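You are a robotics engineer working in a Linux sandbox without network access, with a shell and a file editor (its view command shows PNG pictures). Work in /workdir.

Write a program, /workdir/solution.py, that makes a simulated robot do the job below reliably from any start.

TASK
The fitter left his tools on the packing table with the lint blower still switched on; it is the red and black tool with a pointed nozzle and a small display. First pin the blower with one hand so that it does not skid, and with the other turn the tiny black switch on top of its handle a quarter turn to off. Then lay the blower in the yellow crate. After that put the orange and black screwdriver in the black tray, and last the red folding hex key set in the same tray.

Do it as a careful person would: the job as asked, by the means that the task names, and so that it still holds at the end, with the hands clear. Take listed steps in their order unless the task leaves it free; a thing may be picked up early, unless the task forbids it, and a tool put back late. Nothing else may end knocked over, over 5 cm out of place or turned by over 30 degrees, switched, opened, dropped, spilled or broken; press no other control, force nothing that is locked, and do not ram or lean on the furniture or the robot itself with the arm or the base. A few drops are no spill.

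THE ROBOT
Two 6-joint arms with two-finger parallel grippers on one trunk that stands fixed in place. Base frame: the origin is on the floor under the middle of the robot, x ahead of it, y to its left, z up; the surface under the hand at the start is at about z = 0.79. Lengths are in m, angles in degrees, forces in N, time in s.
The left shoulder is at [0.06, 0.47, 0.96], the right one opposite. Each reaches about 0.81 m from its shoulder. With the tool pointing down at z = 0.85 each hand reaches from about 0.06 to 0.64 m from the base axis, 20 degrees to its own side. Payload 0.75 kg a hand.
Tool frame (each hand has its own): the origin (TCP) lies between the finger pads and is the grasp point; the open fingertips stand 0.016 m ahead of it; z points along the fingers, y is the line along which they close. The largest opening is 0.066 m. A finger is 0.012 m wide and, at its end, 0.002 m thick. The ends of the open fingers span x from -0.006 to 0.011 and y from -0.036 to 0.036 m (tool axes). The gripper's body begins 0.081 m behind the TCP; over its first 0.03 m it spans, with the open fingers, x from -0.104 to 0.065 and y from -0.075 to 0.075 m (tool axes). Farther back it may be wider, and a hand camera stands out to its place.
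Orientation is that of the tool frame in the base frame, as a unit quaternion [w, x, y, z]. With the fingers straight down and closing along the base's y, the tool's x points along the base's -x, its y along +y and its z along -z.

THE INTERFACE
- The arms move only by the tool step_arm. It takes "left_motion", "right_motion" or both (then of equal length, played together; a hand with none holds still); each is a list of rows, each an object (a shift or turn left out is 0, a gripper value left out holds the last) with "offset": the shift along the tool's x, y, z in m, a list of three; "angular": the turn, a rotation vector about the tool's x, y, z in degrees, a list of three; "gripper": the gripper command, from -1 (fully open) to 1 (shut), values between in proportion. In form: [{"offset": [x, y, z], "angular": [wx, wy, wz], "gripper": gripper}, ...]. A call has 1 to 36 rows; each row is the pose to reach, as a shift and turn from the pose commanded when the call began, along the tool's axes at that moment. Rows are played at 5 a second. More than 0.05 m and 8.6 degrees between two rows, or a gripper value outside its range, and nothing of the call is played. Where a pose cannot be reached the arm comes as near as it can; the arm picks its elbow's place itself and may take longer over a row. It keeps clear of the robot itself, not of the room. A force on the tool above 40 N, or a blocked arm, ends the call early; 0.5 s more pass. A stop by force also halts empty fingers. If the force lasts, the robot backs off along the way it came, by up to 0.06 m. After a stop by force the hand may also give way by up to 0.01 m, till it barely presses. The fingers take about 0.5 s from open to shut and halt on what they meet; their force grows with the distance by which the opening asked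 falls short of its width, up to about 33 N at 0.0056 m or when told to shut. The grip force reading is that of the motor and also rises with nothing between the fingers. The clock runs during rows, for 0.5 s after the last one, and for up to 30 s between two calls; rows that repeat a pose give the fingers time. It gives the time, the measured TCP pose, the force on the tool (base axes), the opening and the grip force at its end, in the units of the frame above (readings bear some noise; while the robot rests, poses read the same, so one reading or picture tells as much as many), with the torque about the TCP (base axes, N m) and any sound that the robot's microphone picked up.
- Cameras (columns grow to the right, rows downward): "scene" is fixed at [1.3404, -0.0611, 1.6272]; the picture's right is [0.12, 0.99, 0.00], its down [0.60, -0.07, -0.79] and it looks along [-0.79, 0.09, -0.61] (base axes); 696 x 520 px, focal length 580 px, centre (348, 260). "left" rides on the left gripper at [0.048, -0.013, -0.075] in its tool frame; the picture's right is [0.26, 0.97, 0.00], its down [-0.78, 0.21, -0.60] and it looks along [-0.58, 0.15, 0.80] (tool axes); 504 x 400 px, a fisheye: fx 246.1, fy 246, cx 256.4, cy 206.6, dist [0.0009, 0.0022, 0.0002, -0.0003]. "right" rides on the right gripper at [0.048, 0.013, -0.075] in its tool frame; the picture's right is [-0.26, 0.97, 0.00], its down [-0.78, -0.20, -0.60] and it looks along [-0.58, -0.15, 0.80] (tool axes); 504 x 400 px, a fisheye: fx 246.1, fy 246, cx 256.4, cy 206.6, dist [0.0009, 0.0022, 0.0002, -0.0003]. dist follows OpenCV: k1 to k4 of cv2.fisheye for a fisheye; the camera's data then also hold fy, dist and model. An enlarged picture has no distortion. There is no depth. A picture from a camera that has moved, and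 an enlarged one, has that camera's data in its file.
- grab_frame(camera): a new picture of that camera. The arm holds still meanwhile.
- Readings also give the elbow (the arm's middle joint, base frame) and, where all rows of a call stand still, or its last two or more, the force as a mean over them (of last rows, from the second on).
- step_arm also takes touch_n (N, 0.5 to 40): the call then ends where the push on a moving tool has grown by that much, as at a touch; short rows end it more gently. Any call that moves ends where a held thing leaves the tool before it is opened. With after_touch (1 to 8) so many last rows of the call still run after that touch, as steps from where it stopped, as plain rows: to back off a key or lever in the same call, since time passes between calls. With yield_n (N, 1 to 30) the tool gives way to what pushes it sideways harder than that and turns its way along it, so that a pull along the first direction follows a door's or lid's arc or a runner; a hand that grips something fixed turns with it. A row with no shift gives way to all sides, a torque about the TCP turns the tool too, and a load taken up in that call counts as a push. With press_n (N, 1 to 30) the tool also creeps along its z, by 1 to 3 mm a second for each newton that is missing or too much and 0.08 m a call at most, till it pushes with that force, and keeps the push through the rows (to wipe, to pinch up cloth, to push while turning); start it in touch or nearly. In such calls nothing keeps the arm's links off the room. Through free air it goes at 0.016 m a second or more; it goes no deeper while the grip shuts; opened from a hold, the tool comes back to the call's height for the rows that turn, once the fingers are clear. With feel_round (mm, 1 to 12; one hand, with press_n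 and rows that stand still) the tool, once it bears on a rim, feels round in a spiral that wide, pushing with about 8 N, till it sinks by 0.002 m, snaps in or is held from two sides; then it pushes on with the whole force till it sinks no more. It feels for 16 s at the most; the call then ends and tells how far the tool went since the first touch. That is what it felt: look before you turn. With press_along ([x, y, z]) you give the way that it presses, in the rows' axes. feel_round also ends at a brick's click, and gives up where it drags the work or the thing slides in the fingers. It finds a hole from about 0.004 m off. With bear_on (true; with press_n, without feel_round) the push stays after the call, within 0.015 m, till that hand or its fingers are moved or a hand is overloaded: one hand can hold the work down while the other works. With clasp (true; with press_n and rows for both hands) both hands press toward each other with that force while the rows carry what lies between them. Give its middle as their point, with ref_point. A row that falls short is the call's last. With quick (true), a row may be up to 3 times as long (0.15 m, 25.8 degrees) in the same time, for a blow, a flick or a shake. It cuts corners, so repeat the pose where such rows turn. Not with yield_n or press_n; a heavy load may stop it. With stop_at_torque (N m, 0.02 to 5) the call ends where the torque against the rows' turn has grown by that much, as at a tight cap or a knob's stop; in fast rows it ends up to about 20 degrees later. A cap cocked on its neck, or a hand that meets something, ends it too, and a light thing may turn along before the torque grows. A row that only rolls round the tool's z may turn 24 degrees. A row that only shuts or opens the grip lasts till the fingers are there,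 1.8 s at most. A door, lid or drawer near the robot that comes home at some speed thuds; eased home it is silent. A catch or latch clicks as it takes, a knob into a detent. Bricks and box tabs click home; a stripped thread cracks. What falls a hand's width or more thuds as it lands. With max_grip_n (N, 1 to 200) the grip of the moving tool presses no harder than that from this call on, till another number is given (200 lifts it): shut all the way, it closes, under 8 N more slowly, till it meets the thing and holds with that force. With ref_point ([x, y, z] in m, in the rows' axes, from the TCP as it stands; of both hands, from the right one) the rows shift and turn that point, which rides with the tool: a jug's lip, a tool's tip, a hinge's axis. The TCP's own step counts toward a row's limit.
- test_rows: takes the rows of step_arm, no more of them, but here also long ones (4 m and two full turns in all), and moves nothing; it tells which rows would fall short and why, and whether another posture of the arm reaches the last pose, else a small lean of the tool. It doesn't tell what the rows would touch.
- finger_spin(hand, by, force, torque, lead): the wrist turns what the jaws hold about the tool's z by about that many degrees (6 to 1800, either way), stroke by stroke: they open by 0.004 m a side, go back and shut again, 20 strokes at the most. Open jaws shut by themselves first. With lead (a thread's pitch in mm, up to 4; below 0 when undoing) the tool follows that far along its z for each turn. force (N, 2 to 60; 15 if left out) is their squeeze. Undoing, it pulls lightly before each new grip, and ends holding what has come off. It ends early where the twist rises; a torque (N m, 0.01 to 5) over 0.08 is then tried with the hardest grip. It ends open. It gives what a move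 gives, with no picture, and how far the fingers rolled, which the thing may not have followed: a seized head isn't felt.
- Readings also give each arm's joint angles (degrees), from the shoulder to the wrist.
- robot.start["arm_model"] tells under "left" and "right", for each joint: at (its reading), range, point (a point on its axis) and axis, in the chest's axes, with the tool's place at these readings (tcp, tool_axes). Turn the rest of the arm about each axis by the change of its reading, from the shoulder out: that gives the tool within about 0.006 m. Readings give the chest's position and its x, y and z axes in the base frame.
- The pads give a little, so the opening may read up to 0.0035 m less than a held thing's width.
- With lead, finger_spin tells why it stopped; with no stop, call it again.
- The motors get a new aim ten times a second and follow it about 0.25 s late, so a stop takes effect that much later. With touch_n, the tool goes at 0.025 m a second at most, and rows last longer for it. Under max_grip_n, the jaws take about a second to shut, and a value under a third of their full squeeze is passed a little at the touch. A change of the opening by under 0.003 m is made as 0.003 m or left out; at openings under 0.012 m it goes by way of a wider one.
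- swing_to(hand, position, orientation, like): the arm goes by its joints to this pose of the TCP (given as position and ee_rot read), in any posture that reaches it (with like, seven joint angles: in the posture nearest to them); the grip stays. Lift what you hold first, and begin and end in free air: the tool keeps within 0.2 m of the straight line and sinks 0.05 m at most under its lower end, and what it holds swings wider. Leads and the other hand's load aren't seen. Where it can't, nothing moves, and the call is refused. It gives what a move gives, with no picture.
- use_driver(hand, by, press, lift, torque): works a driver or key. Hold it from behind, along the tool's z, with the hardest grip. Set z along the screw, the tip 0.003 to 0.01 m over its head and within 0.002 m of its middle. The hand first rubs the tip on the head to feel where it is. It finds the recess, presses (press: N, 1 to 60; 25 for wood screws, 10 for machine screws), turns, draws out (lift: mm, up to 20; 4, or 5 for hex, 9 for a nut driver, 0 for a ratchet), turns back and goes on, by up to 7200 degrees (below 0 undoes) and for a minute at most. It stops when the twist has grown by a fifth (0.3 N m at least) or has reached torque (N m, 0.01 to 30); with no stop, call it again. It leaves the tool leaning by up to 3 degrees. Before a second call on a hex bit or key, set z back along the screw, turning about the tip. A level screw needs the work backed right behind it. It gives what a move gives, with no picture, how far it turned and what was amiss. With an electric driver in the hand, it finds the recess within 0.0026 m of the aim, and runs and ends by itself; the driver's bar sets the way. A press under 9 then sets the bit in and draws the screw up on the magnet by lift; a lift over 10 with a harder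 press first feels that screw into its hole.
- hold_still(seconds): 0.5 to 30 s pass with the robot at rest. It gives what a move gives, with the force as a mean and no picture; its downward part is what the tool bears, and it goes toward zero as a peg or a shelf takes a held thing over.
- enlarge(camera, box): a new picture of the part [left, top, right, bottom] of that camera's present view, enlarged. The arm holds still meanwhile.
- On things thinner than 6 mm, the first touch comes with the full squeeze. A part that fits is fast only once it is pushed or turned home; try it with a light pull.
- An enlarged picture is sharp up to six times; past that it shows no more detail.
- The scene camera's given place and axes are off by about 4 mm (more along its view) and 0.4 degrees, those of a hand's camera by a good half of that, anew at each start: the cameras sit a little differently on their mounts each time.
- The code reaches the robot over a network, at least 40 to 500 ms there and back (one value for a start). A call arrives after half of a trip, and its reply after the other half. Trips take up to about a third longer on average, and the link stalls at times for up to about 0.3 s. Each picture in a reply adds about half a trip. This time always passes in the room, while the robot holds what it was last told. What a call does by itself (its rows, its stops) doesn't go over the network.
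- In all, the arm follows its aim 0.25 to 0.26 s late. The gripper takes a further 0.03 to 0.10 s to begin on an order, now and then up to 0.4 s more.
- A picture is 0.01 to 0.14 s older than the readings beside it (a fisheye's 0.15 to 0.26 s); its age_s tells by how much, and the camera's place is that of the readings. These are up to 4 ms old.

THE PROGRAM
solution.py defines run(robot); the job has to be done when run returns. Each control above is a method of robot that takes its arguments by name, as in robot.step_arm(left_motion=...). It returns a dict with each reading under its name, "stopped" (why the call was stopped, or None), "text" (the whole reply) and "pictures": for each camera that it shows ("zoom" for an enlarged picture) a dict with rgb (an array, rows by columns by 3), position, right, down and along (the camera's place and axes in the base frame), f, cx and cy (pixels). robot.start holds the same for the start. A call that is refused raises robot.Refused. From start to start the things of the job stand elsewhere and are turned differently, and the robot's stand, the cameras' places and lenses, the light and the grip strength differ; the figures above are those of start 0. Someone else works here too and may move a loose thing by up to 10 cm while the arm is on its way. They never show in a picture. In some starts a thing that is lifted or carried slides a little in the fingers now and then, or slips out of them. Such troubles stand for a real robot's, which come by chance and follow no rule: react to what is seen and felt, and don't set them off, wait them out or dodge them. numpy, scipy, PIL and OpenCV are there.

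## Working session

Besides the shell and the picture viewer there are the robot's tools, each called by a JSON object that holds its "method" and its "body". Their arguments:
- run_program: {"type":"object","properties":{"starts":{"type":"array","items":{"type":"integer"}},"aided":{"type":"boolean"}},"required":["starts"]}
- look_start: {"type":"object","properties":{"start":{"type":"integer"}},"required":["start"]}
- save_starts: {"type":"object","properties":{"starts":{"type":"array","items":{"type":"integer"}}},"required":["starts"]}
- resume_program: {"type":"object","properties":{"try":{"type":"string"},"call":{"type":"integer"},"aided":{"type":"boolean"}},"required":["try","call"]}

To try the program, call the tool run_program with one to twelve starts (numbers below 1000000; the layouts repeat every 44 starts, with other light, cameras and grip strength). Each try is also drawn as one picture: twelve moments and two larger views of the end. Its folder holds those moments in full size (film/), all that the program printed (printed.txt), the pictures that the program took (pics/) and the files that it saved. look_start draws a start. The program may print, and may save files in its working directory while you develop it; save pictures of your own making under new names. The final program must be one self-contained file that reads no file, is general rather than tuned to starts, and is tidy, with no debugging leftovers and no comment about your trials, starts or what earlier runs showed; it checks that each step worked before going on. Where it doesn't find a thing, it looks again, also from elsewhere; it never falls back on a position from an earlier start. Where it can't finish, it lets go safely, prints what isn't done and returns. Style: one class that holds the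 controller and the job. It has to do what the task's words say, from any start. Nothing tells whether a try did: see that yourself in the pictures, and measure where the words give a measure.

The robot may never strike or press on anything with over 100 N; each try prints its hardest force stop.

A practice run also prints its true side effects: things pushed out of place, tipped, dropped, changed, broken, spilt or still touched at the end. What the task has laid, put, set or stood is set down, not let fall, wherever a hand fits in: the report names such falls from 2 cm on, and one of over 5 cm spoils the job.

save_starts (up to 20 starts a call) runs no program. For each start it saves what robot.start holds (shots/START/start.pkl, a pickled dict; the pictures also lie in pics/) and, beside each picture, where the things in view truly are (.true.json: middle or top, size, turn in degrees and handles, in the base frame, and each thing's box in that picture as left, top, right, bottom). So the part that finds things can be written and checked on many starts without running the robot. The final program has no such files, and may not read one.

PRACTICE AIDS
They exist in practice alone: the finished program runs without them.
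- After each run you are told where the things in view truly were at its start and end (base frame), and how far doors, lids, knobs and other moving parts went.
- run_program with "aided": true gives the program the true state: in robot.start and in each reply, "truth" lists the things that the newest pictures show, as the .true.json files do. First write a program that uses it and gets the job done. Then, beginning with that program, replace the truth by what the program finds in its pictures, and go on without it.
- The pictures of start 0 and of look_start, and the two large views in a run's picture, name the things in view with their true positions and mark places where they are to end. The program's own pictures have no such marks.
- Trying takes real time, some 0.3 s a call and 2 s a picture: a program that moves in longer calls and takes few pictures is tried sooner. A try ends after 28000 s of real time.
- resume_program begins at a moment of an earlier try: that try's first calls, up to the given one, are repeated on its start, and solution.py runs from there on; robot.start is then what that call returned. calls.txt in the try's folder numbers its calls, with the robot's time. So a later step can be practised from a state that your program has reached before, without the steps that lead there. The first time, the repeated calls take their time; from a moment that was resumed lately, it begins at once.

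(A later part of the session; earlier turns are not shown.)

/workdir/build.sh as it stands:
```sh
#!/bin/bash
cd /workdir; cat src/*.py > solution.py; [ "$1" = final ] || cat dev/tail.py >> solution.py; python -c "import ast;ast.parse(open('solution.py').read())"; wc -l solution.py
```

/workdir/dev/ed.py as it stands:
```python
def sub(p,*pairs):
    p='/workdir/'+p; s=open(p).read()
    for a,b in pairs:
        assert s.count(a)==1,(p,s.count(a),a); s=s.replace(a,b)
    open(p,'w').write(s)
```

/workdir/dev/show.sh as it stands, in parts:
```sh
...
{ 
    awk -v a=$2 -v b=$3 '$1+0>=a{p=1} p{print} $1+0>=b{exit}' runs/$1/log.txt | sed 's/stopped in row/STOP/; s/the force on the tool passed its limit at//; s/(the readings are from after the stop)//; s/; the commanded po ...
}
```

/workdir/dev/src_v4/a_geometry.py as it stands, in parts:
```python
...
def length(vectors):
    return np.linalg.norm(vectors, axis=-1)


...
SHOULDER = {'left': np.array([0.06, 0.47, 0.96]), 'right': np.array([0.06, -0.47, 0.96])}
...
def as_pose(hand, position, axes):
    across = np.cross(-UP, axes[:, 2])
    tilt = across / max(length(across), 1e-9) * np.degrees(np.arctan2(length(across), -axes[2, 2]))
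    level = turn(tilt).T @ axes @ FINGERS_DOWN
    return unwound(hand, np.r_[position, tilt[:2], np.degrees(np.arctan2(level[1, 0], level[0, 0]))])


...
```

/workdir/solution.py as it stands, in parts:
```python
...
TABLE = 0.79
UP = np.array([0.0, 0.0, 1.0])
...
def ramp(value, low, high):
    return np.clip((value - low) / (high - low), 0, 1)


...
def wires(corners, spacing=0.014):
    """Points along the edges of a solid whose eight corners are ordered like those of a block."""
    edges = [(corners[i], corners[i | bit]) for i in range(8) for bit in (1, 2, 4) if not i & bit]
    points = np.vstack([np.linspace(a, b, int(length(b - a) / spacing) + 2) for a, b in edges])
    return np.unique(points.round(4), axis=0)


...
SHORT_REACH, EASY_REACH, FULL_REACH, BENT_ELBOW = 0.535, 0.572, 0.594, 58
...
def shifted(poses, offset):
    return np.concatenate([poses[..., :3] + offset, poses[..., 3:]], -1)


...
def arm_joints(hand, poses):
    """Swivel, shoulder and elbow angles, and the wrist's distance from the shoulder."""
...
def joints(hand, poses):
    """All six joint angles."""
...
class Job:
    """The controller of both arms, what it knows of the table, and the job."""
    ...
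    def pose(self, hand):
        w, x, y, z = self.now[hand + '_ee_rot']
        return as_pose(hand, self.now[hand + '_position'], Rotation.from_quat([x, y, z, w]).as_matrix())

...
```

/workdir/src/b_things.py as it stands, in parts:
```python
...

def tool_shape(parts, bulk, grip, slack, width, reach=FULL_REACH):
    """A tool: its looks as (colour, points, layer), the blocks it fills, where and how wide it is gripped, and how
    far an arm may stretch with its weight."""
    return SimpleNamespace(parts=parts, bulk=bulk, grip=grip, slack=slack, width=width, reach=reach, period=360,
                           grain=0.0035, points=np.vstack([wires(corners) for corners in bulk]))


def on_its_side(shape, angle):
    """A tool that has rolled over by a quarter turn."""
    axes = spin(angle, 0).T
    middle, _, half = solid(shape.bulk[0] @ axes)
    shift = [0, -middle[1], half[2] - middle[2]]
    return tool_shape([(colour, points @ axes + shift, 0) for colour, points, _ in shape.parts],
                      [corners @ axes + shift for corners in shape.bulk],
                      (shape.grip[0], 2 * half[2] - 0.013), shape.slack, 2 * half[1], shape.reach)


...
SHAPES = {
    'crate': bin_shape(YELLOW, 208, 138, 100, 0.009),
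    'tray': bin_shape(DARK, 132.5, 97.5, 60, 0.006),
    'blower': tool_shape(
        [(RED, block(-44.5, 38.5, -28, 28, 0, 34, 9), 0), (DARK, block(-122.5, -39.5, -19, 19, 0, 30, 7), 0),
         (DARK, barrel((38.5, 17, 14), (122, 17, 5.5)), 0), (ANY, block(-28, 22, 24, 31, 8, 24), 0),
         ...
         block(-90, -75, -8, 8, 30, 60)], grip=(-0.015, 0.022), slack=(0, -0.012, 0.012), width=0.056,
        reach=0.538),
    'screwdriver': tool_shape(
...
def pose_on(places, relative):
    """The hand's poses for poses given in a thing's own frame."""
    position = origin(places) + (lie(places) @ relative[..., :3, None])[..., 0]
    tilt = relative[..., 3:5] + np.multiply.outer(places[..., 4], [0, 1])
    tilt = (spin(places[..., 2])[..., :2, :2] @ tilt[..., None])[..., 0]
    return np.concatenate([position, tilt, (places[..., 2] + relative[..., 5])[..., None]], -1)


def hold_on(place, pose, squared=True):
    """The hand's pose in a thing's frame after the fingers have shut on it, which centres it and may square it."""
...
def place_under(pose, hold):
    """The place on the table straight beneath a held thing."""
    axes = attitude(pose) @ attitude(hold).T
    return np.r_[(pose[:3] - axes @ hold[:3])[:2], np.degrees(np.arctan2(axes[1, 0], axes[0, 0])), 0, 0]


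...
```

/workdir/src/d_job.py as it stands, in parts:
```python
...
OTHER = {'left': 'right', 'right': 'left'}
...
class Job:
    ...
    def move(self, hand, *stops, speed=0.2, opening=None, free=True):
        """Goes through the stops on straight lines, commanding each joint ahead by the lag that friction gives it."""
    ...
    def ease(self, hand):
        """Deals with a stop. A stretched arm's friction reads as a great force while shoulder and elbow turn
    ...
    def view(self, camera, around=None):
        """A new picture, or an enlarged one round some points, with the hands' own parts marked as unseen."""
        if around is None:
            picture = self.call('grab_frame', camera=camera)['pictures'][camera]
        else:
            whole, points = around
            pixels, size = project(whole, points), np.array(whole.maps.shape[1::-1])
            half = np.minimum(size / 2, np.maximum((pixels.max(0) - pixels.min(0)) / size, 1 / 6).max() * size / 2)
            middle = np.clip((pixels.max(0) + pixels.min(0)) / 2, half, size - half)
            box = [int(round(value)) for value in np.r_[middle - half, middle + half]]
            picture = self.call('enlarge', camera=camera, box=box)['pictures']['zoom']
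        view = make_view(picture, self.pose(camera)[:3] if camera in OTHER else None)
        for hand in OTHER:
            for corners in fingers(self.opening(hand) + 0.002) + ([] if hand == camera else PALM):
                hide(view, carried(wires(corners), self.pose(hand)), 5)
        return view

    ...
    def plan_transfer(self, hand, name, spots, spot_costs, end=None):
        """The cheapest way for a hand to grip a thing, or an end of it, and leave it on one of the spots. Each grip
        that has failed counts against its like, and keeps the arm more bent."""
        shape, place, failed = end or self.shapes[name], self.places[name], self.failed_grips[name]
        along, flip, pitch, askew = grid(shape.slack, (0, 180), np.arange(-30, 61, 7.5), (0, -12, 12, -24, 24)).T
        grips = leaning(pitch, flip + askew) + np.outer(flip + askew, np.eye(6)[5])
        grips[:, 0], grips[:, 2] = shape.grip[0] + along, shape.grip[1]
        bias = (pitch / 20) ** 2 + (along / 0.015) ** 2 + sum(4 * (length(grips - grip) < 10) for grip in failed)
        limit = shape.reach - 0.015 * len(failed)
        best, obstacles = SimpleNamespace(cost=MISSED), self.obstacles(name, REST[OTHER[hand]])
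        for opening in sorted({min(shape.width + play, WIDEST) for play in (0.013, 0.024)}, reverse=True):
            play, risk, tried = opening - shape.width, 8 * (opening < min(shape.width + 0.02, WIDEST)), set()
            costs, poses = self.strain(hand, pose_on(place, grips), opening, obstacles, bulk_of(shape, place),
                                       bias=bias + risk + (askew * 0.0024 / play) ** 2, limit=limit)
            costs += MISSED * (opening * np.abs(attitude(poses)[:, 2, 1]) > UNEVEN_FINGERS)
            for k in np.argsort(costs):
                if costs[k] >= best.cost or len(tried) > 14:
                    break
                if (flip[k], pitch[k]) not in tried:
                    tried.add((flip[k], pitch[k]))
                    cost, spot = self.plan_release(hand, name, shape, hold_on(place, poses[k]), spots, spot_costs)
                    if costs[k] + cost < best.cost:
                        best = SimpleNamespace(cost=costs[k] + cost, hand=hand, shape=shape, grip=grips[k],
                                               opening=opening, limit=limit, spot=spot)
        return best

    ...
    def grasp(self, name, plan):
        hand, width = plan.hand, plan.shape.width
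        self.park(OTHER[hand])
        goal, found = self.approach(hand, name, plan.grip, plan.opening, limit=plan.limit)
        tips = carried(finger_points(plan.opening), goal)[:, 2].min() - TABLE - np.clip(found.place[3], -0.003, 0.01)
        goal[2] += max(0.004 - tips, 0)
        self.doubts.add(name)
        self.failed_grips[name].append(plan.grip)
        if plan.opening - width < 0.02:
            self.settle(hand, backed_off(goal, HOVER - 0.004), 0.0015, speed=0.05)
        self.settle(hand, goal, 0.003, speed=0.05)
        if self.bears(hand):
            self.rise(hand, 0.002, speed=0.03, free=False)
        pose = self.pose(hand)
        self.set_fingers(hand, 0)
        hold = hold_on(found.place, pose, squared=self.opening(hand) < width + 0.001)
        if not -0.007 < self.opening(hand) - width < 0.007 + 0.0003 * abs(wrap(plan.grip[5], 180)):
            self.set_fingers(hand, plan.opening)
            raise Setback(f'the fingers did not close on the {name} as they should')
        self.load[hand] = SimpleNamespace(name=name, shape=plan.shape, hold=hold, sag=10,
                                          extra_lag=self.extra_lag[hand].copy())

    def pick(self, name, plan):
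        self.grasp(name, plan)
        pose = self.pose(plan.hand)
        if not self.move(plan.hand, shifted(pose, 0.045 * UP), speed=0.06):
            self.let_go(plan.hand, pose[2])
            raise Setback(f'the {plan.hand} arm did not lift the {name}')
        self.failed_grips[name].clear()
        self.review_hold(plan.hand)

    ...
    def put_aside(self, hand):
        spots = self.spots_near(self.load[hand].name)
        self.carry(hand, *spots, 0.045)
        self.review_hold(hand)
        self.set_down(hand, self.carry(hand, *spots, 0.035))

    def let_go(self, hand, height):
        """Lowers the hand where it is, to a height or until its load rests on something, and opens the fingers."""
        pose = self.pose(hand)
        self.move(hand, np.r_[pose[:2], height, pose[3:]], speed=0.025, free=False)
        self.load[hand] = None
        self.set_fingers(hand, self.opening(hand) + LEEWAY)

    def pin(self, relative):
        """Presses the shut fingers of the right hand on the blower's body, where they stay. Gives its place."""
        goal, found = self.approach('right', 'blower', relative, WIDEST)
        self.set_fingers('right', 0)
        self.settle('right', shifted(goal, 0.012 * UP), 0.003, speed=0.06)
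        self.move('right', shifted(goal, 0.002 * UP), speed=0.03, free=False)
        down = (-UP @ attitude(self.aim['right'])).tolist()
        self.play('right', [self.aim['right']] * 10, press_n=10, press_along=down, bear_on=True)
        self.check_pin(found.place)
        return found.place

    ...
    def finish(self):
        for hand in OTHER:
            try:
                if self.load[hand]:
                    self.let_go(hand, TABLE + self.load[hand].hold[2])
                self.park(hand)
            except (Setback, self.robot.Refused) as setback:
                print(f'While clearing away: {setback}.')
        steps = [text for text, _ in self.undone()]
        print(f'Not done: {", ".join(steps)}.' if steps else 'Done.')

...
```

```bash
cd /workdir && d=$(ls -d runs/*_start1101* | tail -1); echo $d; grep -v 'recognise\|survey' $d/log.txt | sed 's/stops so far.* N//; s/the force on the tool passed its limit//' | cut -c1-150 | head -50
```

```text
runs/033_start1101
1 t113.4 swing L 0 [149 240 1081][4 2 -69] F[-0 -3 8] Tz0.04 w65.6/0 
2 t114.5 swing R 0 [151 -239 1078][-5 2 69] F[2 6 4] Tz0.07 w65.9/0 
7 t127.5 stow/locate/<genexpr>/look_at/travel/move L 14 [518 399 985][0 1 -9] F[-22 3 -7] Tz0.00 w65.6/0  err[-0.6 0.2 -5.0]
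10 t132.2 stow/locate/<genexpr>/look_at/travel/move L 12 [401 136 984][-15 -16 -44] F[-4 6 -2] Tz0.07 w65.6/0  err[-2.5 1.5 -5.5]
   plan_transfer left blower 0.3 [-15 0 22][0 -8 0]
13 t136.5 stow/pick/grasp/approach/travel/move L 6 [447 82 909][-4 -7 -31] F[-16 19 -4] Tz-0.04 w65.6/0  err[1.4 -2.6 1.2]
15 t139.8 stow/pick/grasp/approach/go/move L 8 [450 82 848][-3 -4 -30] F[-17 17 3] Tz0.02 w65.6/0  err[-1.3 1.3 0.8]
!! the blower is somewhere else now
19 t147.5 recover/withdraw/rise/go/move L 10 [451 83 952][-3 -3 -30] F[-2 2 -9] Tz0.04 w65.6/0  err[0.7 0.8 -8.5]
   plan_transfer left blower 1000.0 
   plan_transfer left blower 1000.0 
   plan_transfer right blower 1000.0 
   plan_transfer left blower 1000.0 
   plan_transfer left blower 1000.0 
   plan_transfer left blower 21.4 [62 0 20][6 -29 12]
   plan_transfer right blower 1000.0 
   plan_transfer right blower 1000.0 
   plan_transfer right blower 1000.0 
20 t150.8 stow/arrange/grasp/approach/travel/move L 9 [551 108 908][-6 -30 -10] F[3 -4 6] Tz0.13 w46.7/0  err[-0.7 0.3 -0.1]
22 t154.1 stow/arrange/grasp/approach/go/move L 8 [589 99 847][-7 -31 -10] F[-19 16 2] Tz0.19 w46.7/0  err[-0.6 -1.3 3.1]
26 t159.6 stow/arrange/grasp/settle/move L 8 [614 94 813][-7 -31 -11] F[-22 17 5] Tz0.10 w46.7/0  err[1.6 -0.8 3.3]
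27 t161.1 stow/arrange/grasp/set_fingers L 2 [616 96 813][-7 -31 -11] F[-6 5 5] Tz0.08 w21.9/34 
28 t166.2 stow/arrange/set_down/go/move L 21 [426 -40 816][-21 -22 -45] F[10 -13 -10] Tz-0.06 w21.9/33  err[0.7 4.7 -7.4]
29 t168.2 stow/arrange/set_down/move L 5 [427 -44 814][-22 -22 -45] F[-12 21 5] Tz-0.02 w21.9/34  err[1.7 1.1 -0.9]
30 t169.8 stow/arrange/set_down/set_fingers L 2 [426 -46 813][-23 -23 -45] F[-8 14 5] Tz0.09 w31.9/0 
31 t173.0 stow/arrange/set_down/rise/go/move L 11 [426 -46 922][-23 -22 -45] F[-1 2 -9] Tz-0.02 w31.9/0  err[-0.2 -0.1 -1.6]
32 t174.6 stow/arrange/set_down/set_fingers L 2 [426 -46 925][-23 -23 -45] F[-2 5 -10] Tz-0.09 w65.9/0 
   plan_transfer left blower 0.2 [-15 0 22][0 -8 0]
34 t178.1 stow/pick/grasp/approach/travel/move L 8 [360 26 905][-5 -5 -49] F[14 -20 -2] Tz0.01 w65.9/0  err[-0.4 1.9 -1.6]
36 t181.2 stow/pick/grasp/approach/go/move L 7 [369 21 843][-5 -2 -49] F[-14 18 2] Tz-0.03 w65.9/0  err[0.5 1.3 -4.1]
40 t185.8 stow/pick/grasp/settle/move L 4 [370 21 843][-4 -3 -49] F[-14 21 0] Tz0.03 w65.9/0  err[1.3 0.9 -1.2]
41 t187.5 stow/pick/grasp/settle/move L 4 [370 20 844][-4 -2 -48] F[-14 21 -0] Tz-0.02 w65.9/0  err[1.1 0.3 0.0]
42 t189.8 stow/pick/grasp/settle/move L 7 [370 18 809][-4 -2 -49] F[4 -4 6] Tz0.02 w65.9/0  err[-0.0 1.3 -1.5]
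43 t191.3 stow/pick/grasp/set_fingers L 2 [370 18 809][-4 -2 -49] F[-1 3 5] Tz-0.06 w55.6/33 
44 t193.9 stow/pick/move L 8 [368 22 842][-3 -1 -49] F[-0 2 -14] Tz-0.03 w55.6/33  err[-2.5 3.4 -12.1]
   review_hold #45 sag10 hold[-16 0 21][-0 -7 -0] truetilt 1
46 t202.9 stow/carry/travel/move L 23 [530 397 937][-7 -0 -87] F[-14 2 -4] Tz0.00 w55.6/33  err[-0.5 -0.4 -4.5]
   review_hold #47 sag10 hold[-16 0 21][-0 -7 -0] truetilt 2
49 t208.8 stow/carry/travel/move L 5 [530 393 941][-7 -0 -87] F[0 0 -15] Tz0.04 w55.6/33  err[0.6 0.9 -0.7]
50 t212.1 stow/set_down/go/move L 12 [527 392 831][-7 0 -87] F[2 1 2] Tz-0.09 w55.6/33  err[-3.0 -0.7 -2.6]
51 t214.4 stow/set_down/move L 7 [532 391 817][-7 -1 -87] F[2 0 18] Tz-0.07 w55.6/33  err[2.6 -1.2 9.7]
52 t215.9 stow/set_down/set_fingers L 2 [532 392 813][-7 -1 -87] F[3 -1 9] Tz-0.12 w65.9/1 
53 t219.0 stow/set_down/rise/go/move L 11 [530 392 920][-7 -0 -88] F[-2 0 -10] Tz0.01 w65.6/0  err[-1.8 0.1 -2.4]
54 t220.3 stow/set_down/set_fingers L 2 [530 392 920][-7 -0 -88] F[-2 -0 -9] Tz0.05 w65.6/0 
   read_switch #57 c0.56 a135 [-0.1 0.7] truth 0.0
59 t230.3 finish/park/travel/move L 14 [150 242 1081][4 1 -69] F[0 3 -9] Tz-0.02 w65.6/0  err[0.5 2.2 1.3]
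```

```bash
cd /workdir && cat src/*.py > solution.py && cat >> solution.py <<'EOF'
def run(robot):
    j=Job(robot); s=robot.start
    print([l for l in s['text'].split('\n') if l.startswith(('left_f','left_w','stopped'))])
    p=j.pose('left'); print((p*[1000,1000,1000,1,1,1]).round(), joints('left',p).round(1), arm_joints('left',p)[1].round(3))
EOF
```

```text
(no output)
```

{"method": "resume_program", "body": {"try": "031_start1101", "call": 71, "aided": true}}

```text
start 1101: the program ran to its end; ended at 146 s after 0 calls; force stops 0; side effects: blower is still touched; picture: runs/034_start1101/film.png
truly, at the start (base frame, m): lint blower middle [0.464, 0.063, 0.807], turned -31.0 degrees; lint blower switch middle [0.393, 0.105, 0.835], turned to 90.0 degrees (shut 0.0, open 90.0); steamed yarn crate top [0.515, 0.399, 0.794], turned -88.0 degrees; cross screwdriver middle [0.343, -0.519, 0.805], turned 103.0 degrees; condensate tray top [0.511, -0.538, 0.794], turned -89.0 degrees; hex key set middle [0.685, -0.243, 0.804], turned -138.0 degrees; condensate tray middle [0.511, -0.538, 0.82], turned -89.0 degrees
truly, at the end (base frame, m): lint blower middle [0.55, 0.045, 0.813], turned -29.0 degrees; lint blower switch middle [0.479, 0.084, 0.846], turned to 0.0 degrees (shut 0.0, open 90.0); steamed yarn crate top [0.515, 0.399, 0.794], turned -88.0 degrees; cross screwdriver middle [0.343, -0.519, 0.805], turned 103.0 degrees; condensate tray top [0.511, -0.538, 0.794], turned -89.0 degrees; hex key set middle [0.685, -0.243, 0.804], turned -138.0 degrees; wax ring middle [0.65, -0.087, 0.798], turned -90.0 degrees; steamed yarn crate middle [0.515, 0.399, 0.84], turned -88.0 degrees; rust yarn ball middle [0.829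, -0.165, 0.839]; rust yarn ball middle [0.831, 0.289, 0.839]
truly, parts that move: lint blower switch turns from 0 (shut) to 90 (open) degrees: 90 at the start, 0 to 90 on the way, 0 at the end
['left_force: [13.7, -12.5, -24.5]', 'left_wrist_torque: [-0.23, -0.25, -0.08]', 'left_width: 0.0556', 'left_finger_force: 32.7']
[534.  65. 817. -11. -22. -28.] [-42.7 -30.   52.5   9.7  43.8 -20.7] 0.543
```

{"method": "resume_program", "body": {"try": "031_start1101", "call": 73, "aided": true}}

```text
start 1101: the program ran to its end; ended at 150 s after 0 calls; force stops 1, the hardest at 40 N; side effects: blower is still touched; picture: runs/035_start1101/film.png
truly, at the start (base frame, m): lint blower middle [0.464, 0.063, 0.807], turned -31.0 degrees; lint blower switch middle [0.393, 0.105, 0.835], turned to 90.0 degrees (shut 0.0, open 90.0); steamed yarn crate top [0.515, 0.399, 0.794], turned -88.0 degrees; cross screwdriver middle [0.343, -0.519, 0.805], turned 103.0 degrees; condensate tray top [0.511, -0.538, 0.794], turned -89.0 degrees; hex key set middle [0.685, -0.243, 0.804], turned -138.0 degrees; condensate tray middle [0.511, -0.538, 0.82], turned -89.0 degrees
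truly, at the end (base frame, m): lint blower middle [0.549, 0.045, 0.813], turned -29.0 degrees; lint blower switch middle [0.478, 0.084, 0.846], turned to 0.0 degrees (shut 0.0, open 90.0); steamed yarn crate top [0.515, 0.399, 0.794], turned -88.0 degrees; cross screwdriver middle [0.343, -0.519, 0.805], turned 103.0 degrees; condensate tray top [0.511, -0.538, 0.794], turned -89.0 degrees; hex key set middle [0.685, -0.243, 0.804], turned -138.0 degrees; wax ring middle [0.65, -0.087, 0.798], turned -90.0 degrees; steamed yarn crate middle [0.515, 0.399, 0.84], turned -88.0 degrees; rust yarn ball middle [0.829, -0.165, 0.839]; rust yarn ball middle [0.831, 0.289, 0.839]
truly, parts that move: lint blower switch turns from 0 (shut) to 90 (open) degrees: 90 at the start, 0 to 90 on the way, 0 at the end
['left_force: [-4.6, 4.7, -2.1]', 'left_wrist_torque: [-0.22, -0.26, -0.08]', 'left_width: 0.0556', 'left_finger_force: 32.7', 'stopped in row 2 (left hand): the force on the tool passed its limit at 40 N (the readings are from after the stop); the commanded pose is now the measured one']
[533.  64. 818. -11. -22. -28.] [-42.7 -30.1  52.6   9.6  43.7 -20.7] 0.543
```

{"method": "resume_program", "body": {"try": "031_start1101", "call": 74, "aided": true}}

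```text
start 1101: the program ran to its end; ended at 153 s after 0 calls; force stops 2, the hardest at 40 N; side effects: blower is still touched; picture: runs/036_start1101/film.png
truly, at the start (base frame, m): lint blower middle [0.464, 0.063, 0.807], turned -31.0 degrees; lint blower switch middle [0.393, 0.105, 0.835], turned to 90.0 degrees (shut 0.0, open 90.0); steamed yarn crate top [0.515, 0.399, 0.794], turned -88.0 degrees; cross screwdriver middle [0.343, -0.519, 0.805], turned 103.0 degrees; condensate tray top [0.511, -0.538, 0.794], turned -89.0 degrees; hex key set middle [0.685, -0.243, 0.804], turned -138.0 degrees; condensate tray middle [0.511, -0.538, 0.82], turned -89.0 degrees
truly, at the end (base frame, m): lint blower middle [0.545, 0.053, 0.814], turned -28.0 degrees; lint blower switch middle [0.475, 0.09, 0.851], turned to 0.0 degrees (shut 0.0, open 90.0); steamed yarn crate top [0.515, 0.399, 0.794], turned -88.0 degrees; cross screwdriver middle [0.343, -0.519, 0.805], turned 103.0 degrees; condensate tray top [0.511, -0.538, 0.794], turned -89.0 degrees; hex key set middle [0.685, -0.243, 0.804], turned -138.0 degrees; wax ring middle [0.65, -0.087, 0.798], turned -90.0 degrees; steamed yarn crate middle [0.515, 0.399, 0.84], turned -88.0 degrees; rust yarn ball middle [0.829, -0.165, 0.839]; rust yarn ball middle [0.831, 0.289, 0.839]
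truly, parts that move: lint blower switch turns from 0 (shut) to 90 (open) degrees: 90 at the start, 0 to 90 on the way, 0 at the end
['left_force: [-0.9, 1.6, -0.4]', 'left_wrist_torque: [0.28, 0.33, 0.03]', 'left_width: 0.0556', 'left_finger_force: 32.7', 'stopped in row 8 (left hand): the force on the tool passed its limit at 40 N (the readings are from after the stop); the commanded pose is now the measured one']
[528.  72. 820.  -8. -20. -27.] [-42.7 -30.1  51.3   9.8  48.6 -20.7] 0.546
```

{"method": "resume_program", "body": {"try": "031_start1101", "call": 76, "aided": true}}

```text
start 1101: the program ran to its end; ended at 156 s after 0 calls; force stops 4, the hardest at 40 N; side effects: blower is still touched; picture: runs/037_start1101/film.png
truly, at the start (base frame, m): lint blower middle [0.464, 0.063, 0.807], turned -31.0 degrees; lint blower switch middle [0.393, 0.105, 0.835], turned to 90.0 degrees (shut 0.0, open 90.0); steamed yarn crate top [0.515, 0.399, 0.794], turned -88.0 degrees; cross screwdriver middle [0.343, -0.519, 0.805], turned 103.0 degrees; condensate tray top [0.511, -0.538, 0.794], turned -89.0 degrees; hex key set middle [0.685, -0.243, 0.804], turned -138.0 degrees; condensate tray middle [0.511, -0.538, 0.82], turned -89.0 degrees
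truly, at the end (base frame, m): lint blower middle [0.539, 0.057, 0.809], turned -29.0 degrees; lint blower switch middle [0.466, 0.096, 0.838], turned to 0.0 degrees (shut 0.0, open 90.0); steamed yarn crate top [0.515, 0.399, 0.794], turned -88.0 degrees; cross screwdriver middle [0.343, -0.519, 0.805], turned 103.0 degrees; condensate tray top [0.511, -0.538, 0.794], turned -89.0 degrees; hex key set middle [0.685, -0.243, 0.804], turned -138.0 degrees; wax ring middle [0.65, -0.087, 0.798], turned -90.0 degrees; steamed yarn crate middle [0.515, 0.399, 0.84], turned -88.0 degrees; rust yarn ball middle [0.831, 0.289, 0.839]; rust yarn ball middle [0.829, -0.165, 0.839]
truly, parts that move: lint blower switch turns from 0 (shut) to 90 (open) degrees: 90 at the start, 0 to 90 on the way, 0 at the end
['left_force: [-13.3, 12.8, -1.6]', 'left_wrist_torque: [-0.18, -0.22, -0.08]', 'left_width: 0.0556', 'left_finger_force: 32.7', 'stopped in row 4 (left hand): the force on the tool passed its limit at 40 N (the readings are from after the stop); the commanded pose is now the measured one']
[523.  76. 812.  -9. -20. -27.] [-42.7 -30.9  54.3   9.8  46.3 -21.5] 0.539
```

```bash
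cd /workdir && ./build.sh >/dev/null && cd dev && cat > g4.py <<'EOF'
from lib import *
R=[]
for d in sorted(glob.glob('/workdir/runs/0[123]*')):
    if int(d.split('/')[-1][:3])<12: continue
    try: L=pickle.load(open(d+'/log.pkl','rb'))
    except: continue
    for a,b in zip(L,L[1:]):
        if b['where'].endswith('pick/move') and b['load']:
            h=list(b['load'])[0]
            if b['load'][h][0]!='blower': continue
            def P(e):
                w,x,y,z=e['now'][h+'_ee_rot']; return as_pose(h,e['now'][h+'_position'],Rotation.from_quat([x,y,z,w]).as_matrix())
            p,q=P(a),P(b)
            R.append((length(p[:2]-SHOULDER[h][:2]),arm_joints(h,p)[1],1000*(q[2]-p[2]),b['now'][h+'_force'][2],bool(b['now']['stopped']),h=='left'))
R=np.array(R); print(len(R))
for lo,hi in zip([0,.45,.5,.53,.55,.57,.58,.59,.6,.61,.62],[.45,.5,.53,.55,.57,.58,.59,.6,.61,.62,.8]):
    S=R[(R[:,0]>=lo)&(R[:,0]<hi)]
    if len(S): print(lo,hi,len(S),'stops',int(S[:,4].sum()),'span %.3f'%S[:,1].mean(),'rise',np.percentile(S[:,2],[0,25,50,100]).round())
for r in R[np.argsort(R[:,0])]:
    if r[2]<24 or r[4]: print(r.round(3))
EOF
python g4.py
```

```text
61
0 0.45 1 stops 0 span 0.437 rise [37. 37. 37. 37.]
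0.45 0.5 8 stops 0 span 0.468 rise [32. 34. 37. 39.]
0.5 0.53 3 stops 0 span 0.523 rise [33. 34. 34. 35.]
0.53 0.55 11 stops 0 span 0.530 rise [27. 33. 34. 36.]
0.55 0.57 15 stops 1 span 0.533 rise [28. 32. 34. 42.]
0.57 0.58 6 stops 1 span 0.556 rise [ 0. 24. 30. 30.]
0.58 0.59 5 stops 0 span 0.538 rise [31. 31. 33. 35.]
0.59 0.6 2 stops 1 span 0.567 rise [ 0.  8. 16. 31.]
0.6 0.61 2 stops 0 span 0.538 rise [32. 32. 32. 33.]
0.62 0.8 8 stops 7 span 0.580 rise [ 0.  0.  0. 34.]
[ 0.557  0.539 42.5    0.5    1.     1.   ]
[0.572 0.595 0.2   0.2   1.    1.   ]
[  0.576   0.588  22.1   -16.2     0.      1.   ]
[0.597 0.595 0.3   0.5   1.    1.   ]
[ 0.659  0.539  3.3   -1.6    1.     1.   ]
[ 0.689  0.593  2.1   -2.4    1.     1.   ]
[ 0.69   0.591  0.3   -0.7    1.     1.   ]
[ 0.692  0.595  0.1   -0.6    1.     1.   ]
[0.697 0.594 0.4   0.3   1.    1.   ]
[ 0.704  0.594  0.    -0.5    1.     1.   ]
[ 0.708  0.594  0.3   -0.4    1.     1.   ]
```

```bash
cd /workdir/dev && cp -r ../src src_v5 && python - <<'EOF'
from ed import sub
sub('src/b_things.py',
('''def tool_shape(parts, bulk, grip, slack, width, reach=FULL_REACH):
    """A tool: its looks as (colour, points, layer), the blocks it fills, where and how wide it is gripped, and how
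    far an arm may stretch with its weight."""
    return SimpleNamespace(parts=parts, bulk=bulk, grip=grip, slack=slack, width=width, reach=reach, period=360,
                           grain=0.0035, points=np.vstack([wires(corners) for corners in bulk]))
''','''def tool_shape(parts, bulk, grip, slack, width, reach=FULL_REACH, lever=1.0):
    """A tool: its looks as (colour, points, layer), the blocks it fills, where and how wide it is gripped, how far
    an arm may stretch with its weight, and how far from the shoulder it is lifted with ease."""
    return SimpleNamespace(parts=parts, bulk=bulk, grip=grip, slack=slack, width=width, reach=reach, lever=lever,
                           period=360, grain=0.0035, points=np.vstack([wires(corners) for corners in bulk]))
'''),
("shape.slack, 2 * half[1], shape.reach)","shape.slack, 2 * half[1], shape.reach, shape.lever)"),
("        reach=0.538),","        reach=0.538, lever=0.6),"))
sub('src/d_job.py',
("""        limit = shape.reach - 0.015 * len(failed)
""","""        bias += 24 * ramp(length(pose_on(place, grips)[:, :2] - SHOULDER[hand][:2]), shape.lever, shape.lever + 0.03)
        limit = shape.reach - 0.015 * len(failed)
"""),
("""        self.load[hand] = SimpleNamespace(name=name, shape=plan.shape, hold=hold, sag=10,
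""","""        self.load[hand] = SimpleNamespace(name=name, shape=plan.shape, grip=plan.grip, hold=hold, sag=10, hitches=0,
"""),
("""        if not self.move(plan.hand, shifted(pose, 0.045 * UP), speed=0.06):
""","""        unhindered = self.move(plan.hand, shifted(pose, 0.045 * UP), speed=0.06)
        if not unhindered or self.pose(plan.hand)[2] < pose[2] + 0.018:
"""),
("""    def pin(self, relative):
""","""    def abandon(self, hand):
        \"\"\"Sets the held thing down where it is, for when the arm gets no farther with it.\"\"\"
        load = self.load[hand]
        self.places[load.name] = place_under(self.pose(hand), load.hold)
        self.failed_grips[load.name].append(load.grip)
        self.let_go(hand, TABLE + load.hold[2])

    def pin(self, relative):
"""),
("""        for hand in OTHER:
            if self.load[hand]:
                self.put_aside(hand)
""","""        for hand, load in self.load.items():
            if load:
                load.hitches += 1
                (self.put_aside if load.hitches < 3 else self.abandon)(hand)
"""),
("""                    self.let_go(hand, TABLE + self.load[hand].hold[2])
""","""                    self.abandon(hand)
"""),
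)
EOF
cd .. && ./build.sh && awk 'length>120{print FILENAME": "FNR": "length}' src/*.py; cat > dev/hack.py <<'EOF'
_init0=Job.__init__
def _i(self,robot):
    _init0(self,robot); self.switched_off=True; self.stowed={'screwdriver','hex key set'}
Job.__init__=_i
EOF
cat dev/hack.py >> solution.py; cat >> solution.py <<'EOF'
# stuck state: the blower is already in the left hand
_sw=Job.swing; _sv=Job.survey
def _sw2(self,hand,pose):
    if self.places: _sw(self,hand,pose)
def _sv2(self,names):
    if self.places: return _sv(self,names)
    _sv(self,['crate','tray','screwdriver','hex key set'])
    place=np.array([.549,.045,-29,0,0.]); self.places['blower']=place
    hold=hold_on(place,self.pose('left')); hold[0]=-.015; hold[2]=.022
    self.load['left']=SimpleNamespace(name='blower',shape=SHAPES['blower'],grip=hold.copy(),hold=hold,sag=10,hitches=0,extra_lag=np.zeros((2,6)))
Job.swing=_sw2; Job.survey=_sv2
EOF
```

```text
1439 solution.py
```

{"method": "resume_program", "body": {"try": "031_start1101", "call": 73, "aided": true}}

```text
start 1101: the program ran to its end; ended at 250 s after 46 calls; force stops 2, the hardest at 40 N; side effects: none; picture: runs/038_start1101/film.png
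truly, at the start (base frame, m): lint blower middle [0.464, 0.063, 0.807], turned -31.0 degrees; lint blower switch middle [0.393, 0.105, 0.835], turned to 90.0 degrees (shut 0.0, open 90.0); steamed yarn crate top [0.515, 0.399, 0.794], turned -88.0 degrees; cross screwdriver middle [0.343, -0.519, 0.805], turned 103.0 degrees; condensate tray top [0.511, -0.538, 0.794], turned -89.0 degrees; hex key set middle [0.685, -0.243, 0.804], turned -138.0 degrees; condensate tray middle [0.511, -0.538, 0.82], turned -89.0 degrees
truly, at the end (base frame, m): lint blower middle [0.529, 0.377, 0.811], turned -90.0 degrees; lint blower switch middle [0.528, 0.459, 0.839], turned to 0.0 degrees (shut 0.0, open 90.0); steamed yarn crate top [0.515, 0.399, 0.794], turned -89.0 degrees; cross screwdriver middle [0.343, -0.519, 0.805], turned 103.0 degrees; condensate tray top [0.511, -0.538, 0.794], turned -89.0 degrees; hex key set middle [0.685, -0.243, 0.804], turned -138.0 degrees
truly, parts that move: lint blower switch turns from 0 (shut) to 90 (open) degrees: 90 at the start, 0 to 90 on the way, 0 at the end
Done.
t250
```

```bash
cd /workdir && d=$(ls -d runs/*_start1101* | tail -1); echo $d; grep -v 'recognise\|survey\|1000.0\|approach\|set_fingers' $d/log.txt | sed 's/stops so far.* N//; s/the force on the tool passed its limit//' | cut -c1-130 | head -40; ./build.sh; cat dev/hack.py >> solution.py
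```

```text
runs/038_start1101
4 t157.9 recover/put_aside/carry/travel/move L 12 [523 71 816][-9 -19 -28] F[-5 4 -1] Tz0.09 w55.6/33 STOP  at 40   err[93.3 20.2 
5 t162.4 recover/put_aside/carry/travel/new/ease L 18 [512 84 850][-8 -19 -28] F[8 -9 -0] Tz0.07 w55.6/33  
   ease 0.535
6 t165.4 recover/put_aside/carry/travel/move L 10 [432 51 859][-18 -19 -45] F[2 -1 2] Tz0.04 w55.6/33   err[2.2 0.1 2.4]
   review_hold #7 sag10 hold[-25 0 26][0 -26 0] truetilt 3
8 t171.0 recover/put_aside/carry/travel/move L 7 [424 59 853][-18 -18 -45] F[3 -3 3] Tz0.01 w55.6/33   err[1.1 1.5 2.2]
9 t173.0 recover/put_aside/set_down/go/move L 5 [423 58 837][-18 -18 -45] F[3 -2 4] Tz0.03 w55.6/33   err[0.8 0.2 -0.7]
10 t175.5 recover/put_aside/set_down/move L 8 [423 58 813][-18 -18 -45] F[3 -2 4] Tz0.03 w55.6/33   err[0.7 0.3 1.6]
12 t180.2 recover/put_aside/set_down/rise/go/move L 11 [422 58 931][-19 -19 -45] F[0 1 -10] Tz-0.02 w65.6/0   err[-0.9 0.4 7.8]
15 t183.5 recover/withdraw/swing L 0 [422 58 930][-19 -19 -45] F[2 -3 7] Tz0.04 w65.6/0  
16 t187.2 stow/locate/<genexpr>/look_at/travel/move L 14 [515 404 987][1 1 -8] F[-22 3 -6] Tz-0.05 w65.6/0   err[-3.6 -1.2 -2.9]
   plan_transfer left blower 0.3 [-15 0 22][0 -8 0]
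25 t200.4 stow/pick/grasp/settle/move L 5 [421 58 841][-5 -3 -47] F[-16 19 0] Tz0.00 w65.6/0   err[-3.6 4.3 -4.0]
26 t202.2 stow/pick/grasp/settle/move L 4 [427 52 846][-6 -4 -47] F[-1 3 -1] Tz-0.01 w65.6/0   err[1.9 -1.5 1.4]
27 t203.9 stow/pick/grasp/settle/move L 4 [424 53 842][-6 -4 -46] F[-2 4 4] Tz-0.04 w65.6/0   err[-1.2 -0.4 -2.7]
28 t205.8 stow/pick/grasp/settle/move L 5 [425 54 841][-6 -4 -47] F[12 -15 0] Tz-0.04 w65.6/0   err[0.4 0.5 -3.4]
29 t208.4 stow/pick/grasp/settle/move L 8 [425 51 810][-6 -4 -47] F[-1 1 4] Tz-0.09 w65.6/0   err[-1.9 1.2 -0.3]
31 t212.5 stow/pick/move L 8 [421 55 834][-5 -3 -47] F[5 -6 -13] Tz-0.01 w55.6/33   err[-4.1 4.8 -21.5]
   review_hold #32 sag10 hold[-17 0 23][-0 -8 -0] truetilt 0
33 t221.6 stow/carry/travel/move L 23 [529 397 940][-8 0 -88] F[5 -1 3] Tz0.01 w55.6/33   err[0.1 -1.2 -3.6]
   review_hold #34 sag10 hold[-16 0 24][-0 -8 -0] truetilt 2
36 t227.6 stow/carry/travel/move L 5 [528 395 940][-8 0 -87] F[0 1 -13] Tz-0.03 w55.6/33   err[-1.7 1.9 -4.2]
37 t230.9 stow/set_down/go/move L 12 [530 392 835][-8 -0 -87] F[5 -0 3] Tz-0.09 w55.6/33   err[-0.1 -0.6 -1.7]
38 t233.4 stow/set_down/move L 8 [530 392 816][-8 -1 -88] F[-0 -1 10] Tz-0.04 w55.6/33   err[-0.3 -0.7 5.6]
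40 t238.1 stow/set_down/rise/go/move L 11 [530 395 912][-8 0 -88] F[-3 1 -9] Tz0.05 w65.6/0   err[-0.6 1.7 -11.8]
   read_switch #44 c0.59 a135 [-0.1 1.1] truth 0.0
46 t249.8 finish/park/travel/move L 13 [149 240 1078][4 2 -69] F[0 3 -9] Tz-0.02 w65.6/0   err[-0.7 -0.1 -1.8]
1439 solution.py
```

{"method": "resume_program", "body": {"try": "031_start1101", "call": 60, "aided": true}}

```text
start 1101: the program ran to its end; ended at 232 s after 51 calls; force stops 0; side effects: none; picture: runs/039_start1101/film.png
truly, at the start (base frame, m): lint blower middle [0.464, 0.063, 0.807], turned -31.0 degrees; lint blower switch middle [0.393, 0.105, 0.835], turned to 90.0 degrees (shut 0.0, open 90.0); steamed yarn crate top [0.515, 0.399, 0.794], turned -88.0 degrees; cross screwdriver middle [0.343, -0.519, 0.805], turned 103.0 degrees; condensate tray top [0.511, -0.538, 0.794], turned -89.0 degrees; hex key set middle [0.685, -0.243, 0.804], turned -138.0 degrees; condensate tray middle [0.511, -0.538, 0.82], turned -89.0 degrees
truly, at the end (base frame, m): lint blower middle [0.529, 0.376, 0.811], turned -90.0 degrees; lint blower switch middle [0.528, 0.459, 0.839], turned to 0.0 degrees (shut 0.0, open 90.0); steamed yarn crate top [0.515, 0.399, 0.794], turned -88.0 degrees; cross screwdriver middle [0.343, -0.519, 0.805], turned 103.0 degrees; condensate tray top [0.511, -0.538, 0.794], turned -89.0 degrees; hex key set middle [0.685, -0.243, 0.804], turned -138.0 degrees
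truly, parts that move: lint blower switch turns from 0 (shut) to 90 (open) degrees: 90 at the start, 0 to 90 on the way, 0 at the end
Done.
t232
```

```bash
cd /workdir && grep -v 'recognise\|survey\|1000.0\|approach\|set_fingers\|settle' runs/039_start1101/log.txt | cut -c1-110 | sed -n 5,14p; cd dev && python - <<'EOF'
from ed import sub
sub('src/d_job.py',("< pose[2] + 0.018:\n            self.let_go","< pose[2] + 0.014:\n            self.let_go"))
EOF
cd .. && ./build.sh && cat dev/hack.py >> solution.py && cat >> solution.py <<'EOF'
_sw=Job.swing; _sv=Job.survey
def _sw2(self,hand,pose):
    if self.places: _sw(self,hand,pose)
def _sv2(self,names):
    if self.places: return _sv(self,names)
    _sv(self,['crate','tray','screwdriver','hex key set'])
    place=np.array([.549,.045,-29,0,0.]); self.places['blower']=place
    hold=hold_on(place,self.pose('left')); hold[0]=-.015; hold[2]=.022
    self.load['left']=SimpleNamespace(name='blower',shape=SHAPES['blower'],grip=hold.copy(),hold=hold,sag=10,hitches=2,extra_lag=np.zeros((2,6)))
Job.swing=_sw2; Job.survey=_sv2
EOF
```

```text
   plan_transfer left blower 31.7 [-27 0 22][0 -30 0]
   plan_transfer left blower 33.6 [-27 0 22][0 -30 0]
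   plan_transfer left blower 11.6 [-106 0 20][-0 -0 -12]
   plan_transfer left blower 8.5 [-60 0 20][0 -15 0]
21 t168.0 stow/arrange/set_down/go/move L 15 [358 65 809][-8 -8 -45] F[13 -18 -7] Tz0.12 w37.8/33  err[-0.3 3.
22 t170.1 stow/arrange/set_down/move L 5 [359 62 809][-9 -9 -45] F[2 0 12] Tz-0.05 w37.8/33  err[0.6 0.1 3.4]
24 t174.8 stow/arrange/set_down/rise/go/move L 11 [358 60 912][-8 -8 -45] F[-1 1 -11] Tz0.01 w47.8/0  err[-1.3
   plan_transfer left blower 0.2 [-15 0 22][0 -8 0]
36 t193.6 stow/pick/move L 8 [384 31 845][-3 -2 -46] F[2 -2 -14] Tz-0.01 w55.6/33  err[-2.2 1.7 -8.4]
   review_hold #37 sag10 hold[-15 0 21][-0 -7 -0] truetilt 1
1439 solution.py
```

{"method": "resume_program", "body": {"try": "031_start1101", "call": 76, "aided": true}}

```text
start 1101: the program ran to its end; ended at 262 s after 52 calls; force stops 1, the hardest at 40 N; side effects: none; picture: runs/040_start1101/film.png
truly, at the start (base frame, m): lint blower middle [0.464, 0.063, 0.807], turned -31.0 degrees; lint blower switch middle [0.393, 0.105, 0.835], turned to 90.0 degrees (shut 0.0, open 90.0); steamed yarn crate top [0.515, 0.399, 0.794], turned -88.0 degrees; cross screwdriver middle [0.343, -0.519, 0.805], turned 103.0 degrees; condensate tray top [0.511, -0.538, 0.794], turned -89.0 degrees; hex key set middle [0.685, -0.243, 0.804], turned -138.0 degrees; condensate tray middle [0.511, -0.538, 0.82], turned -89.0 degrees
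truly, at the end (base frame, m): lint blower middle [0.531, 0.375, 0.811], turned -90.0 degrees; lint blower switch middle [0.531, 0.458, 0.839], turned to 0.0 degrees (shut 0.0, open 90.0); steamed yarn crate top [0.515, 0.399, 0.794], turned -88.0 degrees; cross screwdriver middle [0.343, -0.519, 0.805], turned 103.0 degrees; condensate tray top [0.511, -0.538, 0.794], turned -89.0 degrees; hex key set middle [0.685, -0.243, 0.804], turned -138.0 degrees
truly, parts that move: lint blower switch turns from 0 (shut) to 90 (open) degrees: 90 at the start, 0 to 90 on the way, 0 at the end
Done.
t262
```

```bash
cd /workdir && d=$(ls -d runs/*_start1101* | tail -1); echo $d; grep -v 'recognise\|survey\|1000.0\|approach\|set_fingers\|settle' $d/log.txt | sed 's/stops so far.* N//; s/the force on the tool passed its limit//' | cut -c1-120 | head -14; ./build.sh; cd dev; head -30 p2.py | cut -c1-160
```

```text
runs/040_start1101
4 t164.0 recover/abandon/let_go/move L 4 [524 75 813][-9 -20 -27] F[-16 14 -1] Tz0.02 w55.6/33   err[0.7 -1.1 1.2]
6 t168.9 recover/withdraw/rise/go/move L 12 [524 76 971][-10 -21 -27] F[-3 4 -10] Tz-0.02 w65.6/0   err[-0.6 1.7 10.7]
7 t172.6 stow/locate/<genexpr>/look_at/travel/move L 13 [522 406 994][-1 -0 -8] F[-16 2 -8] Tz0.06 w65.6/0   err[3.1 0.7
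10 t177.3 stow/locate/<genexpr>/look_at/travel/move L 11 [428 165 986][-23 -28 -40] F[15 -12 0] Tz-0.01 w65.6/0   err[0.
   plan_transfer left blower 19.6 [-27 0 22][0 -22 0]
   plan_transfer left blower 21.2 [-27 0 22][0 -22 0]
   plan_transfer left blower 15.1 [-106 0 20][2 7 -12]
   plan_transfer left blower 10.6 [-60 0 20][0 0 0]
21 t197.1 stow/arrange/set_down/go/move L 13 [380 83 809][-0 -0 -45] F[16 -18 -6] Tz0.15 w37.8/33   err[3.1 0.3 -5.5]
22 t198.8 stow/arrange/set_down/move L 4 [380 83 809][-0 -1 -45] F[16 -15 -2] Tz0.08 w37.8/33   err[3.1 0.1 3.4]
24 t203.6 stow/arrange/set_down/rise/go/move L 11 [377 80 914][0 -0 -45] F[-1 1 -9] Tz-0.04 w47.8/0   err[-1.5 -1.3 -5.0
   plan_transfer left blower 0.2 [-15 0 22][0 -8 0]
37 t224.5 stow/pick/move L 8 [408 53 840][-3 -2 -45] F[-0 2 -15] Tz-0.03 w55.6/33   err[-2.3 2.4 -13.0]
   review_hold #38 sag10 hold[-16 0 20][-0 -7 -0] truetilt 1
1439 solution.py
from p1 import *
def one(s,pl,phase):
    j=mk(s); j.places['blower'][:3]=pl
    try:
        if phase==0: p=twice(j,'blower',j.plan_switch); j.o+=' sw%.0f'%p.cost; j.reach=EASY_REACH
        j.pick('blower',twice(j,'blower',lambda:j.plan_transfer('left','blower',*j.spots_in('blower','crate'))))
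    except Setback: j.o+=' FAIL'
    return j.o
if __name__=='__main__':
    if len(sys.argv)==1:
        for s,pl in ((1,(.55,.10,-24)),(1,(.541,.103,-30)),(33,(.555,-.076,-45)),(33,(.585,-.045,-38)),(24,(.65,.08,-78)),(33,(.6,-.04,-49))):
            for ph in(0,1): t=time.time(); print(s,pl,one(s,pl,ph),'%.0fs'%(time.time()-t))
    else:
      for s in range(int(sys.argv[1]),44,2):
        j=mk(s); p0=j.places['blower']; ph=int(j.plan_switch().cost<AWKWARD)
        for a in range(-105,120,35):
            p=p0+[.09*np.cos(np.radians(a)),.09*np.sin(np.radians(a)),0,0,0]; j.places['blower']=p
            ring=[t for n,t in truth(s).items() if 'wax' in n]
            if clearance(posed(SHAPES['blower'].points,p)[None],j.things('blower'))[0]<.012: continue
            for phase in range(ph+1): print(s,phase,p[:3].round(2),'L%.2f R%.2f'%tuple(length(p[:2]-SHOULDER[h][:2]) for h in OTHER),one(s,p[:3],phase),flush=Tr
```

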